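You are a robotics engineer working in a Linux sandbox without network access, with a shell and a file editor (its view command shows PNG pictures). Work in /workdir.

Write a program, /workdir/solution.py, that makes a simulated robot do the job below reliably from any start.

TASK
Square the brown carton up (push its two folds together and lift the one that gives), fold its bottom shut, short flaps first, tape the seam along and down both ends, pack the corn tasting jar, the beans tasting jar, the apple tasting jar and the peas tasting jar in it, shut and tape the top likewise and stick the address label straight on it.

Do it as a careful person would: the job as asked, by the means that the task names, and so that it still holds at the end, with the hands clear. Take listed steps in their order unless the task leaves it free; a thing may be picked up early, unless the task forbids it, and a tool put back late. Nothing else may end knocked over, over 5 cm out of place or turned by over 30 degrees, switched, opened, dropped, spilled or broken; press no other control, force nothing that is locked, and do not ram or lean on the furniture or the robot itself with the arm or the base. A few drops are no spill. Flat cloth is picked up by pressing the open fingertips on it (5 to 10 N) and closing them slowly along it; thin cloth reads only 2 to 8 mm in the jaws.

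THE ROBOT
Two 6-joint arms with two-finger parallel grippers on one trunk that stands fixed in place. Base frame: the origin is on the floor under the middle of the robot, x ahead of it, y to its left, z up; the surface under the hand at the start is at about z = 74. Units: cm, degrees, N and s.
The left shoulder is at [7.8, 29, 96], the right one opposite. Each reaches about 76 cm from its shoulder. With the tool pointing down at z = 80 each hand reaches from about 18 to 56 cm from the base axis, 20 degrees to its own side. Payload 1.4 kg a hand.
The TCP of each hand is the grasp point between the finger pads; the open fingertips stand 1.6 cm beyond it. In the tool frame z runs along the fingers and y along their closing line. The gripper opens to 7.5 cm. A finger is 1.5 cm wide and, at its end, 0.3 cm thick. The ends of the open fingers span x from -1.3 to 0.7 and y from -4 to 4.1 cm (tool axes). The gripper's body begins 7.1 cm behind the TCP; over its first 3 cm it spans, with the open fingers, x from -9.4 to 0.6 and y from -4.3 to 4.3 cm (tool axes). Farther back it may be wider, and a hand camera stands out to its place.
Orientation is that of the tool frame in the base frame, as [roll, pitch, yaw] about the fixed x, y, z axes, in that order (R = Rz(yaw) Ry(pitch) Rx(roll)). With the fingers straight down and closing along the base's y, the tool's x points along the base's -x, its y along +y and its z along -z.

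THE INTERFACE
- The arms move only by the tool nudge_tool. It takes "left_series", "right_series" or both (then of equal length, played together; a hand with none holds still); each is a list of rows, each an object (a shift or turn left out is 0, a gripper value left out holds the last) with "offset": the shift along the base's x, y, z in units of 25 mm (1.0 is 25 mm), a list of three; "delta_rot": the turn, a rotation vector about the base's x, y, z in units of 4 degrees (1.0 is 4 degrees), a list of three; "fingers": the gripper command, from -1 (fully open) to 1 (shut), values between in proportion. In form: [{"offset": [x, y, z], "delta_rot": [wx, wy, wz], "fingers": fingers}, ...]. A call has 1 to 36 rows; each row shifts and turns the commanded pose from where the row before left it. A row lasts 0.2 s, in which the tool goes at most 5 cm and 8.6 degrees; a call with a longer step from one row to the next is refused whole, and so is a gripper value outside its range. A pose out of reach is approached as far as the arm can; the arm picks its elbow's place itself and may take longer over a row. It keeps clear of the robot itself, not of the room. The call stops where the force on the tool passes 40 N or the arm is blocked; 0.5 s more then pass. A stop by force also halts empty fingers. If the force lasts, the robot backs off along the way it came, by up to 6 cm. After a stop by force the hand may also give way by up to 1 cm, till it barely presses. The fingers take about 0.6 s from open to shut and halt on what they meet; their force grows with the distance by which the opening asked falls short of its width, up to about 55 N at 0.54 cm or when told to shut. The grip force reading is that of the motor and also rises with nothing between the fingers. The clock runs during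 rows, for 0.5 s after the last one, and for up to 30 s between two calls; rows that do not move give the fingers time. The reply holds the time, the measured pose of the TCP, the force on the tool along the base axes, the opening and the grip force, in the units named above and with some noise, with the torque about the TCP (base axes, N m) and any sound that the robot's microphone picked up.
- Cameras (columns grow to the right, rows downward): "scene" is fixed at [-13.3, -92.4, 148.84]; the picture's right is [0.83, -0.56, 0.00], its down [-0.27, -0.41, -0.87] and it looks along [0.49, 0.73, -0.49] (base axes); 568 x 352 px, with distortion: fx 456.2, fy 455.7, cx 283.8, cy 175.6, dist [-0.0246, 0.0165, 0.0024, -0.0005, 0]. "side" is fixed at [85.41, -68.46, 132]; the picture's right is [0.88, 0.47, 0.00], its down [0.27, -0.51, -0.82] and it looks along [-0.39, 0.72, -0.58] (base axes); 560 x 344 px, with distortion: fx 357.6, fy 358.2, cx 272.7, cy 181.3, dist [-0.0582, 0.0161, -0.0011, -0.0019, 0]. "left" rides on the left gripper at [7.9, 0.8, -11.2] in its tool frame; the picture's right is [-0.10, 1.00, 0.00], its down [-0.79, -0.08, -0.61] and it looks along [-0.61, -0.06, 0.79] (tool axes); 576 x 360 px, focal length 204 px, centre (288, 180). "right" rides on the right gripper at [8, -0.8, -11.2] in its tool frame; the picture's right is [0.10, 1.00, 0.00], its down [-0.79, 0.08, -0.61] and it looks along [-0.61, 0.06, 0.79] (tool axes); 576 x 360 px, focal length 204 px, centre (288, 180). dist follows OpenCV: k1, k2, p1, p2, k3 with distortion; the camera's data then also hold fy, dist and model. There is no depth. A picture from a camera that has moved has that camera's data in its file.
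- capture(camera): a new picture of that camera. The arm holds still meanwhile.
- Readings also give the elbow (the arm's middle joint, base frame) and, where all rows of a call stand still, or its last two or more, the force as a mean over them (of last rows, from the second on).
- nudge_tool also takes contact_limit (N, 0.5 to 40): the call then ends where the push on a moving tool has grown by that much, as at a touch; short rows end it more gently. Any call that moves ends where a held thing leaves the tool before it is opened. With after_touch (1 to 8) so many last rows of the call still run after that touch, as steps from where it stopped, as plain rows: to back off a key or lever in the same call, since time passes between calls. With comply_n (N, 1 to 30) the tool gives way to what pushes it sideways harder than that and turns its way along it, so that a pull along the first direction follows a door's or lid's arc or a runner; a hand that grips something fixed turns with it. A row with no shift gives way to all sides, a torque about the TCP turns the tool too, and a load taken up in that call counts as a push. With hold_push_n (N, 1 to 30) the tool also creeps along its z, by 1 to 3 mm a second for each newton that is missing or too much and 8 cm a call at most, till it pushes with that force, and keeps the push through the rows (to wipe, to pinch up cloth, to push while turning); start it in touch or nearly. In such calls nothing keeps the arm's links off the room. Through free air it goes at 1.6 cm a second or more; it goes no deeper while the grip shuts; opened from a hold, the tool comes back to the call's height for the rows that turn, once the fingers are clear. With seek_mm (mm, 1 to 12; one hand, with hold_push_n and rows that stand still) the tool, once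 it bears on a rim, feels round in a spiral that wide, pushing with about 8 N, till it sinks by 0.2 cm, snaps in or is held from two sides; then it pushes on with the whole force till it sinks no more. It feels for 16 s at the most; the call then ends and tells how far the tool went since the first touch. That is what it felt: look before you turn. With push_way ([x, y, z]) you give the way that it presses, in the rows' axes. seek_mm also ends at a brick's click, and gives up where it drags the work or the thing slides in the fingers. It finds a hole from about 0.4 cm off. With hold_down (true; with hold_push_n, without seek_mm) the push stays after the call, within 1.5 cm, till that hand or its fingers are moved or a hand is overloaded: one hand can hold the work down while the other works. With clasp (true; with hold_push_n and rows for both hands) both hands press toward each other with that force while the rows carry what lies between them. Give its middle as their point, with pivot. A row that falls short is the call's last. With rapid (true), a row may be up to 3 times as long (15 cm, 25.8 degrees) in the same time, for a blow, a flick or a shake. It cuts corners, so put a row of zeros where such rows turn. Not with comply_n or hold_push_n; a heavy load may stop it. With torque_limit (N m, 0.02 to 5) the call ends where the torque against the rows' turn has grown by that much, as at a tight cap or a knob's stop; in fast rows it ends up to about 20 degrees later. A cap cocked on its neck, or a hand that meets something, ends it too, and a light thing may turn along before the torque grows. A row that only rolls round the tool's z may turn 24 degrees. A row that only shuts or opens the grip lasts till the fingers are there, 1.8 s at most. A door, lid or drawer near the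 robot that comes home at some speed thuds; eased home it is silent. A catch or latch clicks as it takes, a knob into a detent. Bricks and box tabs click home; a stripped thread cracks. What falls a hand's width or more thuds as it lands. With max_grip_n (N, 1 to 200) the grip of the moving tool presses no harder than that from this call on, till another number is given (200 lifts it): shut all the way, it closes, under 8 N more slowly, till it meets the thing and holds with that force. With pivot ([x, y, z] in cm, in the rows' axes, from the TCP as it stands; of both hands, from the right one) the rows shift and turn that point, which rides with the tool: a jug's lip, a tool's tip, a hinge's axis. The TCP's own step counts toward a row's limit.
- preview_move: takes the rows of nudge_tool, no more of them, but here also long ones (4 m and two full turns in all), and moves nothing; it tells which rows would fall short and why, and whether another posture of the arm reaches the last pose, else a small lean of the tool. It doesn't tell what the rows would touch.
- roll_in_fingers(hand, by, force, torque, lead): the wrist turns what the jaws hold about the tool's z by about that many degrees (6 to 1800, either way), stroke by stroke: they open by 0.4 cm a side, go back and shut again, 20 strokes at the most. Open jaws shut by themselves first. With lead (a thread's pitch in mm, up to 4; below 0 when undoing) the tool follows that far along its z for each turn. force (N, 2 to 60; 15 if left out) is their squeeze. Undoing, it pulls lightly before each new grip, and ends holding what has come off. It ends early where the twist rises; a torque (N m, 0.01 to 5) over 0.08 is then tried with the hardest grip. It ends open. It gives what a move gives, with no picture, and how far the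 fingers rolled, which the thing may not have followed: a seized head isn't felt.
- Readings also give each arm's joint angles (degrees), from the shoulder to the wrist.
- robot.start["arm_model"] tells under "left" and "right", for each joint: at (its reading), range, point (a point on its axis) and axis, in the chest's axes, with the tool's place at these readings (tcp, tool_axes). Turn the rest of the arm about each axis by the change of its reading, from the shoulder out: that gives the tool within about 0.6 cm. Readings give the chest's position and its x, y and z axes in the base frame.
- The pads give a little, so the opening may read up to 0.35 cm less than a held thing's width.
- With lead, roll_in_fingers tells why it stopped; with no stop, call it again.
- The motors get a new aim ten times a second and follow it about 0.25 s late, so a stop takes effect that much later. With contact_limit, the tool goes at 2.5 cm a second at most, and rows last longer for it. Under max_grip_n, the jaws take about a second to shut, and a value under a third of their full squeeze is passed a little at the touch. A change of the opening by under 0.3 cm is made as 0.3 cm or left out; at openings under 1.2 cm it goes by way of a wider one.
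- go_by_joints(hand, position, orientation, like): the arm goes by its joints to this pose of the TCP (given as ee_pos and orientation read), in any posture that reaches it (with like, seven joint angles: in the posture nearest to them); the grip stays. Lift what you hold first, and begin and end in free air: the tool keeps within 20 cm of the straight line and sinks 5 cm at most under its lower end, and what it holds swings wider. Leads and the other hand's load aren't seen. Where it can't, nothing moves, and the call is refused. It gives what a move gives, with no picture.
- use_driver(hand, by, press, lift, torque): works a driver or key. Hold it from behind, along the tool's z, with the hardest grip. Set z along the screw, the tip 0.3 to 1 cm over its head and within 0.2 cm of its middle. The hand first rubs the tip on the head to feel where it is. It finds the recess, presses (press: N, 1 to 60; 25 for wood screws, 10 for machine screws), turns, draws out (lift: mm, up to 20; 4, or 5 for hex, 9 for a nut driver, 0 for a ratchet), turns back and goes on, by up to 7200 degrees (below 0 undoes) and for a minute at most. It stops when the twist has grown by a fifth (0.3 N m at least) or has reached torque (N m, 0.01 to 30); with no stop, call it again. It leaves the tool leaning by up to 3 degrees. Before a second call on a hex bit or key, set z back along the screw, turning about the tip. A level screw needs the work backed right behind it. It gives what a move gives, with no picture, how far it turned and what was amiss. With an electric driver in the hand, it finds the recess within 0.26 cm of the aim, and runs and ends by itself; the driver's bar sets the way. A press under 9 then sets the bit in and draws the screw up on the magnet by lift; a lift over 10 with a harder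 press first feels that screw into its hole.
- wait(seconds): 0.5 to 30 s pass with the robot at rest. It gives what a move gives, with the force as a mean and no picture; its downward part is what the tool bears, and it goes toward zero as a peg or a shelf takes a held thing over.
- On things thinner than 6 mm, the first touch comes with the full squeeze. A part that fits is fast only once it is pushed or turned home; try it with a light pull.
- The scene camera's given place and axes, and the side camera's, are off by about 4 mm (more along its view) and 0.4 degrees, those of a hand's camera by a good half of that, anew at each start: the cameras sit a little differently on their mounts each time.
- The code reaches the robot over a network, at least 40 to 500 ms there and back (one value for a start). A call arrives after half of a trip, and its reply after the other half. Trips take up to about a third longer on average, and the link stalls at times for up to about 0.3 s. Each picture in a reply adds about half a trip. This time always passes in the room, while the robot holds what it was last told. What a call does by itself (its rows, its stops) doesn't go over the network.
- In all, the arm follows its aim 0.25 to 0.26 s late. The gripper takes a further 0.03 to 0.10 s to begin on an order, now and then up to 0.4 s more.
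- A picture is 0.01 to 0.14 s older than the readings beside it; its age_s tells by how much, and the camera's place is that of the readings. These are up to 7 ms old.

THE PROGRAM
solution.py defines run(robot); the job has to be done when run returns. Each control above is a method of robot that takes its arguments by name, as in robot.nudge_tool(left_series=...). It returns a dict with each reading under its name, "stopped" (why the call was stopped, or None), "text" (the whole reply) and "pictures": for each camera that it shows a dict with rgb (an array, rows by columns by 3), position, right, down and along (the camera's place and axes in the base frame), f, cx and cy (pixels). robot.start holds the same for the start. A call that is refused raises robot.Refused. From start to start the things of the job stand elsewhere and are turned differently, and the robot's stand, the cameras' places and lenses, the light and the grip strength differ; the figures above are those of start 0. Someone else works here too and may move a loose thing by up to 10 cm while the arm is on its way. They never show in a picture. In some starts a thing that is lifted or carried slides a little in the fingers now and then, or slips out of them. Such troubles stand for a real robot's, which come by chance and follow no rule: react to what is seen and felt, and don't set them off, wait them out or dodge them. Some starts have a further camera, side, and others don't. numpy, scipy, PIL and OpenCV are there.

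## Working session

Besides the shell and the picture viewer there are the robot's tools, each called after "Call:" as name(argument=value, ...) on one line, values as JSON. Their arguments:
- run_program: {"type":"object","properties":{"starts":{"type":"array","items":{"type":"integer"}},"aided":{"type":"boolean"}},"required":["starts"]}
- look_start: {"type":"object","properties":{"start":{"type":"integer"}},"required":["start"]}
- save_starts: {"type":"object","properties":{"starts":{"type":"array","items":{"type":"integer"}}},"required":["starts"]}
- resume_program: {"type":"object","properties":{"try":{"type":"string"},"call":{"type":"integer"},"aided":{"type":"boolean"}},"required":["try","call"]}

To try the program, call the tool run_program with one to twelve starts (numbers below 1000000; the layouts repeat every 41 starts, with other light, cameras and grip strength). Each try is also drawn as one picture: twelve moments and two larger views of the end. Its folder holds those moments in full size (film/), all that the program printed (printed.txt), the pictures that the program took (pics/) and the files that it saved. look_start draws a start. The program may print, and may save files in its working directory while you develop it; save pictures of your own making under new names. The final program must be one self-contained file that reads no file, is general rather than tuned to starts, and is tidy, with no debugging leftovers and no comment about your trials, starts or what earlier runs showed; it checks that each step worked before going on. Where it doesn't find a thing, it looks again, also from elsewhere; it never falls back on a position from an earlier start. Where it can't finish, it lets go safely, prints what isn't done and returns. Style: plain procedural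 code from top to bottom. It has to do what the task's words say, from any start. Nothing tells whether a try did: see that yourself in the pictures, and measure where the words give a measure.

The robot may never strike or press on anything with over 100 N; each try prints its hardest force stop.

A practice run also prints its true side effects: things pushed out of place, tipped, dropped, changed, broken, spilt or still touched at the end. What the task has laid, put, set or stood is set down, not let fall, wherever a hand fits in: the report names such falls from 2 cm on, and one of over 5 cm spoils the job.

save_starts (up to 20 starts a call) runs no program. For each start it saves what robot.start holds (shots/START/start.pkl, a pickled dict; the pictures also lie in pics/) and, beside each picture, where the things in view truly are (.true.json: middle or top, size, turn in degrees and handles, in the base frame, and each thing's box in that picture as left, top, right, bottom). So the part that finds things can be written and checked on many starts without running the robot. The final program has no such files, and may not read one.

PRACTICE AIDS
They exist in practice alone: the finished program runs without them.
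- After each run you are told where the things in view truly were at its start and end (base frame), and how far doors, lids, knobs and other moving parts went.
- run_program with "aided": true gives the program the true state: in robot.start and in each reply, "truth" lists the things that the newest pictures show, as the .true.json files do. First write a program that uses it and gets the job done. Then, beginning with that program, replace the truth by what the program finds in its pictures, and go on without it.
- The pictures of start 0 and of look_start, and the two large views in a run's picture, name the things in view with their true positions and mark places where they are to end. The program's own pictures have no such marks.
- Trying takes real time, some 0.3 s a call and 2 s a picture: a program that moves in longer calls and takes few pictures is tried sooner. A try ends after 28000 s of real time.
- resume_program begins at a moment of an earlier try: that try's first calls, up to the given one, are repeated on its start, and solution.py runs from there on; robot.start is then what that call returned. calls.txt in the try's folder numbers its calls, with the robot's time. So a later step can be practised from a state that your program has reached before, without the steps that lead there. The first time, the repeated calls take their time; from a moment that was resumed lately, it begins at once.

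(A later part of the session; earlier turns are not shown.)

```bash
cd /workdir && cat src/p9_pack.py && tail -15 runs/148_start234/log.txt && tail -15 runs/148_start244/log.txt && grep -n STOP runs/148_start235/log.txt
```

```text
# ---------------------------------------------------------------- packing

JAR_GRIP = 79.8
JAR_TURNS = np.arange(-90, 91, 15)


def jar_ways(hand, place, turn, lean):
    """The hand above and at a jar that stands at this place."""
    ahead = bearing(place - SHOULDER[hand])
    R = tool(ahead + turn, lean)
    at = way(footing(place) + JAR_GRIP * Z + 0.3 * level(R[:, 0], 0), R, WIDE)
    return [way(at.p + 7.5 * Z, spin(heading(ahead + 90), -7) @ R, WIDE), shifted(at, 2.5 * Z), at]


def jar_rooms(hand, jar, places, lean):
    """For each place and each turn of the hand, the room that it has at the jar."""
    plans = [jar_ways(hand, place, turn, lean) for place in places for turn in JAR_TURNS]
    rooms = room(hand, plans, solids('table', jar), other=[way_at(OTHER[hand], PARK[OTHER[hand]], WIDE)])
    return np.minimum(rooms, 2).reshape(len(places), -1) - np.abs(JAR_TURNS) / 300 - lean / 80


def jar_grip(hand, jar, place, lean):
    return jar_ways(hand, place, JAR_TURNS[jar_rooms(hand, jar, [place], lean).argmax()], lean)


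def jar_between_fingers(hand, jar):
    place, score = settle([look(hand)], 'jar', PLACE[jar])
    return score > 0.3 and norm(place - PLACE[jar]) < 1.2


def take_jar(hand, jar, lean):
    for _ in range(3):
        *above, at = approach(hand, lambda: jar_grip(hand, jar, PLACE[jar], lean), lambda _: look_again(jar, hand))
        if gets_to(hand, above[1], 1.2) and gets_to(hand, at, 0.5) and jar_between_fingers(hand, jar):
            if 4.3 < set_jaws(hand, 0, 5, max_grip_n=200) < 5.7:
                break
            set_jaws(hand, WIDE)
        go(hand, *above[::-1], step=1.5)
    else:
        need(False, 'the %s jar is not gripped' % jar)
    foot = footing(PLACE[jar])
    hold(hand, at, 1.5, foot + 77.9 * Z, [foot + 77.2 * Z], 2.7)
    del SOLID[jar]
    go(hand, *[shifted(w, gap=0) for w in above[::-1]], step=1.5)


def over_foot(hand, foot, R):
    """The waypoint, turned so, at which the held jar stands on this footing."""
    return way(foot + 77.9 * Z - R @ HELD[hand]['middle'], R, 0)


def set_jar_down(hand, down, gap):
    go(hand, shifted(down, 1.5 * Z), step=1.2)
    go(hand, down, way(down.p, down.R, 0, -3.5 * Z), step=0.3)
    del HELD[hand]
    AIM[hand] = down
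    set_jaws(hand, gap)


def relay_plan(jar):
    """The room that there is, where the left hand passes the jar on (None: it need not), and how it leans."""
    direct = jar_rooms('right', jar, [PLACE[jar]], 0).max()
    if direct > 0.7:
        return direct, None, 0
    spots = np.array(list(product(range(21, 48, 2), range(-18, 18, 2), [TABLE + 2])))
    off_board = distance(spots, [box(level(PLACE['board'], TABLE), (9, 8.5, 20), spin(Z, PLACE['board'][2]))])
    spots = spots[(on_table(spots) > 4) & (np.abs(off_board) > 3.2) & (distance(spots, solids('table', 'board', jar)) > 4)]
    spots = spots[(norm(spots - SHOULDER['right']) < 53) & (norm(spots - SHOULDER['left']) < 58)]
    spots = [PLACE[jar], *spots[::1 + len(spots) // 40]]
    right, plans = jar_rooms('right', jar, spots, 0).max(1), [(direct, None, 0)]
    for lean in (0, 12, 24, 36):
        left = jar_rooms('left', jar, spots, lean).max(1)
        plans += [(min(left[0], left[k], right[k]), spots[k], lean) for k in range(1, len(spots))]
    return max(plans, key=lambda plan: plan[0])


def relay_jar(jar, spot, lean):
    park('right')
    take_jar('left', jar, lean)
    *above, at = jar_grip('left', jar, spot, lean)
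    travel('left', shifted(above[0], gap=0), step=3)
    set_jar_down('left', over_foot('left', footing(spot), at.R), WIDE)
    note(jar, level(spot, 0))
    go('left', *above[::-1], step=1.5)
    park('left')


def slot_ways(slot):
    """The right hand's way in over the flaps and down with the jar, its camera over the nearer long flap."""
    def plan(ahead, lean):
        entry = level(origin + ahead * axes[:, 0], 97.3)
        return [way(entry, spin(across, -lean) @ R, 0), way(entry - 6 * Z, spin(across, -lean / 3) @ R, 0),
                shifted(down, 7.3 * Z), down]

    origin, axes = carton_frame()
    R, across = tool(CARTON['state'][2] - 90 * np.sign(slot[1])), heading(bearing(origin - SHOULDER['right']) + 90)
    down = over_foot('right', level(origin + axes @ level(slot, 0), -0.1), R)
    return plan(*choose('right', plan, product((-3.5, -2), (0, 6, 12, 18)), others(), lambda ahead, lean: lean / 30)[0])


def next_jar():
    """The next jar, or first one that stands in its way; with where and how the left hand passes it on."""
    plans = []
    for jar in JARS:
        if jar in PLACE and not (plans and plans[-1][0] > 0.6):
            plans.append(relay_plan(jar) + (jar,))
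    return max(plans, key=lambda plan: plan[0])[1:]


def pack_jar(slot):
    for _ in range(4):
        (spot, lean, jar), above = next_jar(), []
        try:
            if spot is not None:
                relay_jar(jar, spot, lean)
            take_jar('right', jar, 0)
            *above, down = approach('right', lambda: slot_ways(slot), see_from_here)
            go('right', *above, step=1.2, turn=4)
            set_jar_down('right', down, 6.1)
            del PLACE[jar]
        except Slip:
            note(jar, dropped())
        way_out = [shifted(w, gap=AIM['right'].gap) for w in above[::-1] if w.p[2] > AIM['right'].p[2]]
        go('right', AIM['right'], *way_out, step=1.5, turn=4)
        if jar not in PLACE:
            break
        park('left')
        glance('right', level(PLACE[jar], TABLE + 4))
        look_again(jar, 'right')
    else:
        need(False, 'the %s jar keeps slipping' % jar)
    views = [look('right')] + fixed_views()
    see_carton('right', 0.7, 6, views)
    origin, axes = carton_frame()
    _, score = fit(views[:1], lambda x: placed(KINDS['jar'].shape, level(origin + axes @ level(x, 0), 0), axes), slot, [0.6, 0.6])
    need(score > 0.2, 'the %s jar is not seen standing in the carton' % jar)
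see 0.42 n283 t455 est 43.7 -8.9 y8 s88 90 90 90 90 | true d0.2 -0.1 0.1 r0 0 -1 s89 90 90 90 90
see 0.38 n293 t474 est 30.8 -12.0 y-6 s90 0 -1 0 0 | true d0.2 -0.1 0.0 r0 0 1 s89 0 -1 1 1
== tipped n294 t479
see 0.45 n299 t482 est 30.8 -11.9 y-5 s90 -1 1 -1 2 | true d0.2 -0.2 -0.0 r0 0 0 s89 0 -1 1 1
see 0.43 n317 t517 est 44.9 -16.6 y5 s90 2 2 -3 -1 | true d0.1 -0.3 0.0 r0 0 0 s89 1 1 -3 -1
== turned n318 t519
see 0.47 n347 t565 est 44.9 -16.6 y4 s90 2 2 -2 -1 | true d0.2 -0.3 0.0 r0 0 0 s89 1 1 -3 -1
see 0.44 n356 t579 est 45.0 -16.5 y5 s90 3 3 -3 -2 | true d0.0 -0.4 0.0 r0 0 0 s89 1 1 -3 -1
== corn n357 t581
see 0.46 n385 t623 est 45.0 -16.5 y5 s90 4 2 -3 -4 | true d0.0 -0.4 0.0 r0 0 0 s89 1 1 -3 -1
see 0.45 n394 t636 est 44.9 -16.6 y4 s90 2 2 -3 -1 | true d0.1 -0.3 0.0 r0 0 0 s89 1 1 -4 -1
== beans n395 t638
FAILED apple n407 RuntimeError("a place is out of the right hand's reach") pack_jar:2206 take_jar:2123 approach:1044 travel:434
== failed n408 t654
end n412 t654 est 44.9 -16.6 y4 s90 2 2 -3 -1 | true d0.1 -0.3 0.0 r0 0 0 s89 ? 1 -4 ?
  NOTE 457 left: row 1 (row 1: the arm would meet the robot's body; short by 0.9 cm and 3.0 degrees)
  NOTE 458 left: row 1 (row 1: the arm would meet the robot's body; short by 0.9 cm and 3.0 degrees)
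  NOTE 460 left: row 1 (row 1: the arm would meet the robot's body; short by 0.9 cm and 3.0 degrees)
  NOTE 461 left: row 1 (row 1: the arm would meet the robot's body; short by 0.9 cm and 3.0 degrees)
  NOTE 462 left: row 1 (row 1: the arm would meet the robot's body; short by 1.2 cm and 2.0 degrees)
  NOTE 463 left: row 1 (row 1: the arm would meet the robot's body; short by 1.5 cm and 2.0 degrees)
  NOTE 464 left: row 1 (row 1: the arm would meet the robot's body; short by 0.9 cm and 3.0 degrees)
  NOTE 465 left: row 1 (row 1: the arm would meet the robot's body; short by 0.9 cm and 3.0 degrees)
  NOTE 467 left: row 1 (row 1: the arm would meet the robot's body; short by 0.9 cm and 3.0 degrees)
  NOTE 468 left: row 1 (row 1: the arm would meet the robot's body; short by 0.9 cm and 3.0 degrees)
  NOTE 469 left: row 1 (row 1: the arm would meet the robot's body; short by 1.2 cm and 2.0 degrees)
  NOTE 470 left: row 1 (row 1: the arm would meet the robot's body; short by 1.4 cm and 2.0 degrees)
FAILED peas n470 RuntimeError('the apple jar is not gripped') pack_jar:2205 relay_jar:2169 take_jar:2130
== failed n471 t763
end n475 t763 est 45.3 -16.2 y4 s89 1 3 -7 -3 | true d0.8 -0.2 0.0 r0 0 0 s89 ? ? -4 -1
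2:  STOP 73 stopped in row 6 (left hand): the force on the tool passed its limit at 40 N (th
3:  STOP 95 stopped in row 8 (left hand): the force on the tool passed its limit at 40 N (th
37:  STOP 361 stopped in row 3 (right hand): the held thing left the tool; the commanded pose 
```

```bash
cd /workdir && cat src/p1_arm.py
```

```text
"""Makes up the carton, packs the four jars in it, tapes it shut and labels it.

Lengths are in cm, angles in degrees, forces in N and torques in N m.
"""
import re
from collections import namedtuple
from itertools import combinations, product

import cv2
import numpy as np
from scipy.ndimage import gaussian_filter1d, maximum_filter1d
from scipy.sparse.csgraph import dijkstra
from scipy.spatial.transform import Rotation

DEG = np.pi / 180
X, Y, Z = np.eye(3)
TABLE = 74.0
WIDE = 7.5
HINGE = (4.18, 4.57)    # from the carton's middle to the hinges of its short and its long flaps
FLAP = 6.85
JARS = ('corn', 'beans', 'apple', 'peas')
SLOTS = ((3.8, 3.2), (-3.8, 3.2), (3.8, -3.2), (-3.8, -3.2))       # where the jars go, in the carton's axes
HANDS = ('left', 'right')
SIDE = {'left': -1, 'right': 1}
OTHER = {'left': 'right', 'right': 'left'}
SHOULDER = {'left': np.array([6, 30, 96.0]), 'right': np.array([6, -30, 96.0])}
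UPPER_ARM, FOREARM, WRIST, HAND, HAND_OFFSET = 26.405, 25.22, 7.40, 16.63, 4.41
LOW = np.array([-148, -88, 2, -88, 2, -118.0])
HIGH = np.array([173, 118, 175, 88, 178, 118.0])
SERVO_GIVE = 1 / np.array([5, 5, 5, 0.33, 0.35, 0.21])      # degrees per N m that the readings show
LINK_GIVE = np.array([0.04, 0.04, 0.04, 0.45, 0.5, 0.5])    # degrees per N m that they do not show
PARK = {'left': np.array([6, -10, 115, 55, 90, 0.0]), 'right': np.array([-20, -10, 115, 55, 90, 0.0])}

# A waypoint: the true pose of the TCP, the force and torque that it exerts, and the jaws' opening.
Way = namedtuple('Way', 'p R push gap')

RNG = np.random.default_rng(0)
LINK = {}       # the robot and its newest readings
SENT = {}       # per hand, the pose that the robot was last told
AIM = {}        # per hand, the waypoint that this stands for
HELD = {}       # per hand, the weight and the shape of what it carries
FAULT = {'left': np.zeros(17), 'right': np.zeros(17), 'scene': np.zeros(6), 'side': np.zeros(6)}
PLACE = {}      # where the things are
CARTON = {}     # how the carton stands, and its state: x, y, yaw, corner angle and the open end's four folds
SOLID = {}      # the boxes that they fill


# ---------------------------------------------------------------- geometry

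def dot(a, b):
    return (a * b).sum(-1)


def norm(a):
    return np.sqrt(dot(a, a))


def unit(a):
    return a / (norm(a)[..., None] + 1e-9)


def spin(axis, angle):
    a = np.asarray(angle)[..., None, None] * DEG
    K = np.array([[0, -axis[2], axis[1]], [axis[2], 0, -axis[0]], [-axis[1], axis[0], 0]])
    return np.eye(3) + np.sin(a) * K + (1 - np.cos(a)) * (K @ K)


def heading(yaw):
    return np.array([np.cos(yaw * DEG), np.sin(yaw * DEG), 0])


def bearing(v):
    return np.arctan2(v[1], v[0]) / DEG


def wrap(angle, period=360):
    return (angle + period / 2) % period - period / 2


def level(p, z):
    return np.array([p[0], p[1], z])


def tool(yaw=0, lean=0, roll=0):
    """Fingers down, rolled about the vertical, leaned to point ahead, and headed by yaw."""
    return spin(Z, yaw) @ spin(Y, -lean) @ spin(Z, roll) * [-1, 1, -1]


def way(p, R, gap, force=(0, 0, 0), at=None):
    p = np.asarray(p, float)
    torque = np.zeros(3) if at is None else np.cross(at - p, force) / 100
    return Way(p, R, np.concatenate([force, torque]), gap)


def shifted(w, by=0, gap=None):
    """The waypoint moved, and no longer pushing."""
    return way(w.p + by, w.R, w.gap if gap is None else gap)


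def stack(ways):
    return Way(*[np.array(field, float) for field in zip(*ways)])


# ---------------------------------------------------------------- kinematics

def joints_for(hand, p, R):
    """The joint angles for a pose, and by how many degrees the elbow is short of its full stretch."""
    s, x, z = SIDE[hand], R[..., 0], R[..., 2]
    d = p - HAND * z - HAND_OFFSET * x - SHOULDER[hand]
    out = unit(d * [1, 1, 0])
    across = np.cross(Z, out)
    sideways = dot(z, across)
    flat = unit(z - across * sideways[..., None])
    d = d - WRIST * flat
    r, up = dot(d, out) - 2, d[..., 2]
    span = np.hypot(r, up)
    bend = np.arccos(np.clip((span ** 2 - UPPER_ARM ** 2 - FOREARM ** 2) / (2 * UPPER_ARM * FOREARM), -1, 1))
    lift = np.arctan2(r, up) - np.arctan2(FOREARM * np.sin(bend), UPPER_ARM + FOREARM * np.cos(bend))
    bend = bend + 13.75 * DEG
    pitch = np.arctan2(dot(flat, out), flat[..., 2]) % (2 * np.pi)
    x0 = np.cross(across, flat)
    q = [s * np.arctan2(out[..., 1], out[..., 0]), lift, bend, pitch - lift - bend,
         np.pi / 2 - s * np.arcsin(np.clip(sideways, -1, 1)), s * np.arctan2(dot(x, np.cross(z, x0)), dot(x, x0))]
    return np.stack(q, -1) / DEG, (UPPER_ARM + FOREARM - 0.25 - span) * 8


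def frames(hand, q):
    """The TCP, the tool's axes, and each joint's axis and a point on it."""
    s = SIDE[hand]
    A = spin(Z, s * q[..., 0])
    across = A[..., 1]
    shoulder = SHOULDER[hand] + 2 * A[..., 0]
    elbow = shoulder + UPPER_ARM * (A @ spin(Y, q[..., 1]))[..., 2]
    cuff = elbow + FOREARM * (A @ spin(Y, q[..., 1] + q[..., 2] - 13.75))[..., 2]
    B = A @ spin(Y, q[..., 1] + q[..., 2] + q[..., 3])
    wrist = cuff + WRIST * B[..., 2]
    R = B @ spin(X, s * (q[..., 4] - 90)) @ spin(Z, s * q[..., 5])
    axes = np.stack([s * A[..., 2], across, across, across, s * B[..., 0], s * R[..., 2]], -2)
    points = np.stack([shoulder - 2 * A[..., 0], shoulder, elbow, cuff, wrist, wrist], -2)
    return wrist + HAND * R[..., 2] + HAND_OFFSET * R[..., 0], R, axes, points


def joint_torques(hand, q, push):
    """The joint torques that go into the push and into carrying what the hand holds."""
    p, R, axes, points = frames(hand, q)
    force, torque = push[..., :3], push[..., 3:]
    if hand in HELD:
        weight = HELD[hand]['weight'] * Z
        force, torque = force + weight, torque + np.cross(R @ HELD[hand]['middle'], weight) / 100
    return dot(axes, np.cross(p[..., None, :] - points, force[..., None, :]) / 100 + torque[..., None, :])


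def misreading(hand, q, fault):
    """True minus read joint angles: the encoders' offsets and the sag under the arm's own weight."""
    _, R, axes, points = frames(hand, q)
    middles = (points[..., 1:5, :] + points[..., 2:6, :]) / 2
    middles = np.concatenate([middles, (points[..., 5, :] + 7 * R[..., 2])[..., None, :]], -2)
    borne = np.triu(np.ones((6, 6)))[:, 1:] * [11.8, 9.8, 4.4, 3.4, 5.9]
    torque = dot(axes, np.cross(borne @ middles - borne.sum(1)[:, None] * points, -Z)) / 100
    give = np.array([0, 0.04, 0.02, 0.5, 1.3, 0]) + fault[..., 15:17] @ np.eye(6)[3:5]
    return fault[..., :6] + give * torque


def commanded(hand, w):
    """For waypoints: the joint angles to ask for, the true ones, and the degrees left to the arm's limits."""
    q, stretch = joints_for(hand, w.p - FAULT[hand][12:15], w.R)
    asked = q - misreading(hand, q, FAULT[hand]) + (SERVO_GIVE + LINK_GIVE) * joint_torques(hand, q, w.push)
    spare = np.minimum(np.minimum(asked, q) - LOW, HIGH - np.maximum(asked, q)).min(-1)
    return asked, q, np.minimum(spare, stretch)


def reading(hand, name):
    return np.array(LINK['now'][hand + '_' + name], float)


def read_pose(hand):
    return reading(hand, 'ee_pos'), Rotation.from_euler('xyz', reading(hand, 'orientation'), degrees=True).as_matrix()


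def true_joints(hand):
    q = joints_for(hand, *read_pose(hand))[0]
    strain = (joints_for(hand, *SENT[hand])[0] - q) / SERVO_GIVE
    return q + misreading(hand, q, FAULT[hand]) - LINK_GIVE * strain


def way_at(hand, q, gap):
    p, R = frames(hand, q)[:2]
    return way(p + FAULT[hand][12:15], R, gap)


def here(hand):
    """Where the hand truly is."""
    return way_at(hand, true_joints(hand), AIM[hand].gap if hand in AIM else WIDE)


def take_as_aim(hand):
    SENT[hand] = read_pose(hand)
    AIM[hand] = here(hand)


# ---------------------------------------------------------------- clearance

FINGER_BALLS = [(-0.3, 0.2, 0.9, 0.7), (-0.6, 0.3, -0.5, 1.0), (-0.2, 0.6, -2.2, 0.8), (-3.4, 0.6, -2.2, 1.1),
                (-0.3, 1.0, -4.2, 1.1), (-2.8, 1.0, -4.2, 1.2), (-5.4, 1.0, -4.2, 1.2), (-0.6, 1.3, -6.2, 1.3),
                (-4.4, 1.3, -6.2, 1.3), (-7.6, 1.3, -6.2, 1.3)]
# Balls that fill the hand, fingertips first: centre in the tool's axes, radius, and the finger they ride on.
HAND_BALLS = np.array([(x, s * y, z, r, s) for x, y, z, r in FINGER_BALLS for s in (1, -1)]
                      + [(x, y, -8.6, 1.6, 0) for x in (-0.9, -4.4, -7.9) for y in (-3, 0, 3)]
                      + [(-4.4, 0, -12.5, 3.3, 0), (-4.4, 0, -16.6, 3.8, 0), (2, 0, -12.2, 0.9, 0),
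                         (5, 0, -12.2, 1.1, 0), (8.2, 0, -11.8, 2.3, 0)])


def box(middle, half, axes=np.eye(3)):
    return np.asarray(middle, float), np.asarray(half, float), axes


BODY = [box([4, 0, 82], [12.2, 44, 5.6]), box([-4, 0, 115], [3.5, 3.5, 30])]


def solids(*without):
    return [b for name, boxes in SOLID.items() if name not in without for b in boxes]


def distance(points, boxes):
    least = np.full(points.shape[:-1], 99.0)
    for middle, half, axes in boxes:
        e = np.abs((points - middle) @ axes) - half
        least = np.minimum(least, norm(np.maximum(e, 0)) + np.minimum(e.max(-1), 0))
    return least


def arm_balls(hand, q, gap):
    """Balls that fill the hand, its load and the arm: their centres, radii and room to the robot.

    Last come the centres as the robot reads them, since it goes by those to keep clear of itself.
    """
    p, R, axes, points = frames(hand, np.array([q, q - misreading(hand, q, FAULT[hand])]))
    balls = np.concatenate([HAND_BALLS, HELD[hand]['balls']]) if hand in HELD else HAND_BALLS
    local = balls[:, :3] + np.asarray(gap)[..., None, None] / 2 * balls[:, 4:] * Y
    tip = p[..., None, :] + local @ np.swapaxes(R, -1, -2)
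    shoulder, elbow, cuff, wrist = (points[..., k:k + 1, :] for k in (1, 2, 3, 4))
    upper = shoulder + (elbow - shoulder) * np.linspace(-0.2, 0.8, 6)[:, None]
    own = (norm(tip[0, ..., None, :] - upper[0, ..., None, :5, :]).min(-1) - balls[:, 3] - 4).min(-1)
    crook = elbow + 6 * unit(np.cross(cuff - elbow, axes[..., 1:2, :]))
    forearm = cuff + (crook - cuff) * np.linspace(0, 1, 5)[:, None]
    true, read = np.concatenate([tip, wrist - 6 * SIDE[hand] * axes[..., 4:5, :], forearm, elbow, upper[..., 2:, :]], -2)
    true, radii = true + FAULT[hand][12:15], np.r_[balls[:, 3], [3.8] * 11]
    return true, radii, np.minimum(own, (distance(np.array([true, read]), BODY) - radii).min((0, -1))), read


def between(a, b):
    """The room between the two arms' balls; the robot keeps its thick links farther apart than its hands."""
    ra, rb = (balls[1] + 1.5 * (balls[1] > 3.5) for balls in (a, b))
    square = np.minimum(*[dot(ca, ca)[..., :, None] + dot(cb, cb)[..., None, :] - 2 * ca @ np.swapaxes(cb, -1, -2)
                          for ca, cb in zip(a[::3], b[::3])])
    return (np.sqrt(np.maximum(square, 0)) - ra[:, None] - rb).min((-1, -2))


def room(hand, plans, boxes, near=(), other=None, tips=4):
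    """For each plan (a list of waypoints), the least room that it leaves; five degrees of joint range count as 1.

    The fingertips may touch the boxes in near, which holds a list of them for each waypoint or one for all;
    other holds the other hand's waypoints.
    """
    w = stack([stack(plan) for plan in plans])
    _, q, spare = commanded(hand, w)
    centres, radii, own, _ = balls = arm_balls(hand, q, w.gap)
    least = np.minimum(np.minimum(spare / 5, own), (distance(centres, boxes) - radii).min(-1))
    for k, touched in enumerate(near):
        part = slice(None) if len(near) == 1 else k
        gaps = distance(centres[:, part, tips:], touched) - radii[tips:]
        least[:, part] = np.minimum(least[:, part], gaps.min(-1) + 0.8)
    if other is not None:
        o = stack(other)
        least = np.minimum(least, between(balls, arm_balls(OTHER[hand], commanded(OTHER[hand], o)[1], o.gap)) - 0.8)
    return least.min(1)


def choose(hand, plan, options, boxes, cost=None, enough=1.5, **around):
    """The option whose plan leaves enough room at the least cost, and the room that it leaves."""
    options = list(options)
    rooms = np.concatenate([room(hand, [plan(*o) for o in options[k:k + 200]], boxes, **around)
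                            for k in range(0, len(options), 200)])
    costs = np.array([cost(*o) for o in options]) if cost else 0
    best = np.argmax(np.minimum(rooms, enough) + 0.05 * rooms - costs)
    return options[best], rooms[best]


# ---------------------------------------------------------------- motion

class Slip(RuntimeError):
    """A thing has slipped out of the hand that held it."""


class Blocked(RuntimeError):
    """Something has stopped a hand on its way."""


def need(condition, trouble, kind=RuntimeError):
    if not condition:
        raise kind(trouble)


def blend(a, b, count):
    turn = Rotation.from_matrix(b.R @ a.R.T).as_rotvec()
    return [Way(a.p + t * (b.p - a.p), Rotation.from_rotvec(t * turn).as_matrix() @ a.R,
                a.push + t * (b.push - a.push), b.gap) for t in np.arange(1, count + 1) / count]


def strides(p, R):
    turns = Rotation.from_matrix(R[1:] @ np.swapaxes(R[:-1], 1, 2)).as_rotvec(degrees=True)
    return np.diff(p, axis=0), turns


def send(tracks, jolts=1, **limits):
    """Plays one waypoint a row for each hand, going on after so many stops; True if it does not get to the end."""
    poses, finer = {}, 1
    for hand, track in tracks.items():
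        asked, _, spare = commanded(hand, stack(track))
        need(spare.min() > -6, 'a place is out of the %s hand\'s reach' % hand)
        p, R = frames(hand, np.clip(asked, LOW, HIGH))[:2]
        poses[hand] = np.concatenate([[SENT[hand][0]], p]), np.concatenate([[SENT[hand][1]], R])
        shifts, turns = strides(*poses[hand])
        finer = max(finer, int(max(norm(shifts).max() / 4.9, norm(turns).max() / 8.5)) + 1)
    count = max(1, 36 // finer)
    for first in range(0, len(track), count):
        series = {}
        for hand, (p, R) in poses.items():
            p, R, part = p[first:first + count + 1], R[first:first + count + 1], tracks[hand][first:first + count]
            series[hand + '_series'] = [
                {'offset': (shift / 2.5 / finer).tolist(), 'delta_rot': (turn / 4 / finer).tolist(),
                 'fingers': float(1 - 2 * w.gap / WIDE)}
                for shift, turn, w in zip(*strides(p, R), part) for _ in range(finer)]
            SENT[hand], AIM[hand] = (p[-1], R[-1]), part[-1]
        reply = LINK['now'] = LINK['robot'].nudge_tool(**series, **limits)
        stopped, barred = reply['stopped'], 'would meet' in reply['text']
        short = max(norm(read_pose(hand)[0] - SENT[hand][0]) for hand in tracks)
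        for hand in tracks:
            if stopped or barred or hand + ' hand out of reach' in reply['text']:
                take_as_aim(hand)
        if any(reading(hand, 'grip_width') < 0.7 * held['width'] - 0.08 for hand, held in HELD.items()):
            raise Slip('a thing has slipped out of the fingers')
        if stopped and jolts > 0 and ('left the tool' in stopped or not any(hand in HELD for hand in tracks)):
            done = first + (int(re.search(r'row (\d+)', stopped + ' row 1').group(1)) - 1) // finer
            return send({hand: track[done:] for hand, track in tracks.items()}, jolts - 1, **limits)
        if stopped or barred and short > 2.5:
            return True
    return False


def move(ways, step=3.0, turn=7.5):
    """Moves the hands straight through their waypoints, which they reach at the same moments."""
    tracks = {hand: [AIM[hand]] for hand in ways}
    for targets in zip(*ways.values()):
        count = 1
        for hand, target in zip(ways, targets):
            shift, angle = strides(*frames(hand, commanded(hand, stack([tracks[hand][-1], target]))[0])[:2])
            count = max(count, int(np.ceil(max(norm(shift[0]) / step, norm(angle[0]) / turn))))
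        for hand, target in zip(ways, targets):
            tracks[hand] += blend(tracks[hand][-1], target, count)
    need(not send({hand: track[1:] for hand, track in tracks.items()}), 'a move was cut short', Blocked)


def go(hand, *ways, **pace):
    move({hand: ways}, **pace)


def gets_to(hand, goal, step):
    """Moves the open hand straight to the waypoint; False if something holds it back."""
    try:
        go(hand, goal, step=step)
    except Blocked:
        return False
    return norm(here(hand).p - goal.p) < 0.9


def set_jaws(hand, gap, rows=3, **limits):
    """Opens or shuts the jaws and returns their opening."""
    send({hand: [AIM[hand]._replace(gap=gap)] * rows}, **limits)
    return float(reading(hand, 'grip_width'))


def gap_on_way(hand, q, goal):
    """The jaws keep their opening for the first half of a way."""
    p = frames(hand, q)[0] + FAULT[hand][12:15]
    return np.where(norm(p - AIM[hand].p) < norm(p - goal.p) - 0.1, AIM[hand].gap, goal.gap)


def route(hand, goal, boxes):
    """Joint angles to pass on a free way to the goal, found on a random roadmap; None if there is none."""
    ends = commanded(hand, stack([AIM[hand], goal]))[1]
    theirs = arm_balls(OTHER[hand], true_joints(OTHER[hand]), AIM[OTHER[hand]].gap)
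    end_points = frames(hand, ends)[0]
    lever = np.array([0.7, 0.7, 0.6, 0.4, 0.35, 0.25])

    def free(q):
        centres, radii, own, _ = balls = arm_balls(hand, q, gap_on_way(hand, q, goal))
        around = np.minimum((distance(centres, boxes) - radii).min(-1), between(balls, theirs) - 1)
        return np.minimum(around, own)

    def spare(q):
        wanted = (end_room + 0.15 * norm(frames(hand, q)[0][:, None] - end_points)).min(1)
        return free(q) - np.minimum(wanted, 2) + 0.3

    end_room = free(ends)
    if between(arm_balls(hand, ends[1], goal.gap), theirs) < 0.5:
        return None
    for count, spread in ((0, 0), (80, 12), (160, 22), (240, 35)):
        t = np.clip(RNG.uniform(-0.4, 1.4, (count, 1)), 0, 1)
        scatter = RNG.normal(0, spread, (count, 6)) * RNG.uniform(0.2, 1.2, (count, 1))
        extra = np.clip(ends[0] + t * (ends[1] - ends[0]) + scatter, LOW + [6, 6, 28, 6, 6, 6], HIGH - 6)
        nodes = np.concatenate([ends, extra[spare(extra) > 0][:70]]) if count else ends
        length = norm((nodes[:, None] - nodes) * lever) + 3
        checked = np.zeros(length.shape, bool)
        for _ in range(250):
            total, before = dijkstra(length, indices=1, return_predecessors=True)
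            if not np.isfinite(total[0]):
                break
            path = [0]
            while path[-1] != 1:
                path.append(before[path[-1]])
            for a, b in zip(path, path[1:]):
                if not checked[a, b] and spare(np.linspace(nodes[a], nodes[b], int(length[a, b] / 1.5))).min() < 0:
                    length[a, b] = length[b, a] = 0
                    break
                checked[a, b] = checked[b, a] = True
            else:
                return nodes[path]
    return None


def travel(hand, goal, without=(), step=4.2, turn=7.5):
    """Takes the hand through free air to the goal, round everything that is known."""
    need(commanded(hand, goal)[2] > -4, 'a place is out of the %s hand\'s reach' % hand)
    path, other = route(hand, goal, solids(*without)), OTHER[hand]
    if path is None and not AIM[other].push.any() and norm(AIM[other].p - way_at(other, PARK[other], 0).p) > 2:
        park(other)
        path = route(hand, goal, solids(*without))
    need(path is not None, 'the %s hand finds no free way' % hand)
    track = []
    for a, b in zip(path, path[1:]):
        shifts, turns = strides(*frames(hand, np.linspace(a, b, 21))[:2])
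        rows = np.r_[0, np.cumsum(np.maximum(norm(shifts) / step, norm(turns) / turn) + 1e-6)]
        times = np.interp(np.linspace(0, rows[-1], int(rows[-1]) + 2)[1:], rows, np.linspace(0, 1, 21))
        track += [way_at(hand, q, gap_on_way(hand, q, goal)) for q in a + np.outer(times, b - a)]
    need(not send({hand: track}), 'a move was cut short', Blocked)
    if hand not in HELD and norm(read_pose(hand)[0] - SENT[hand][0]) > 0.7:
        take_as_aim(hand)
    if norm(AIM[hand].p - goal.p) > 0.3:
        go(hand, goal)


def park(hand):
    travel(hand, way_at(hand, PARK[hand], AIM[hand].gap))


def hold(hand, w, weight, middle, centres, radius):
    """Notes what the hand has taken: its weight and balls that fill it, as they lie with the hand at waypoint w."""
    local = (np.asarray(centres) - w.p) @ w.R
    HELD[hand] = {'home': w, 'weight': weight, 'middle': (middle - w.p) @ w.R, 'width': reading(hand, 'grip_width'),
                  'balls': np.c_[local, np.broadcast_to(radius, len(local)), np.zeros(len(local))]}


def dropped(yaw=0):
    """After a slip: where (x, y, yaw) the thing should have landed, if it was taken with this yaw."""
    hand, held = HELD.popitem()
    take_as_aim(hand)
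    p, R = AIM[hand][:2]
    return level(p + R @ held['middle'], bearing(R @ held['home'].R.T @ heading(yaw)))


def pause(seconds):
    count = int(np.ceil(seconds / 30))
    for _ in range(count):
        LINK['now'] = LINK['robot'].wait(seconds=seconds / count)


def heard(sound):
    return sum(line.count(sound) for line in LINK['now']['text'].split('\n') if line.startswith('heard'))
```

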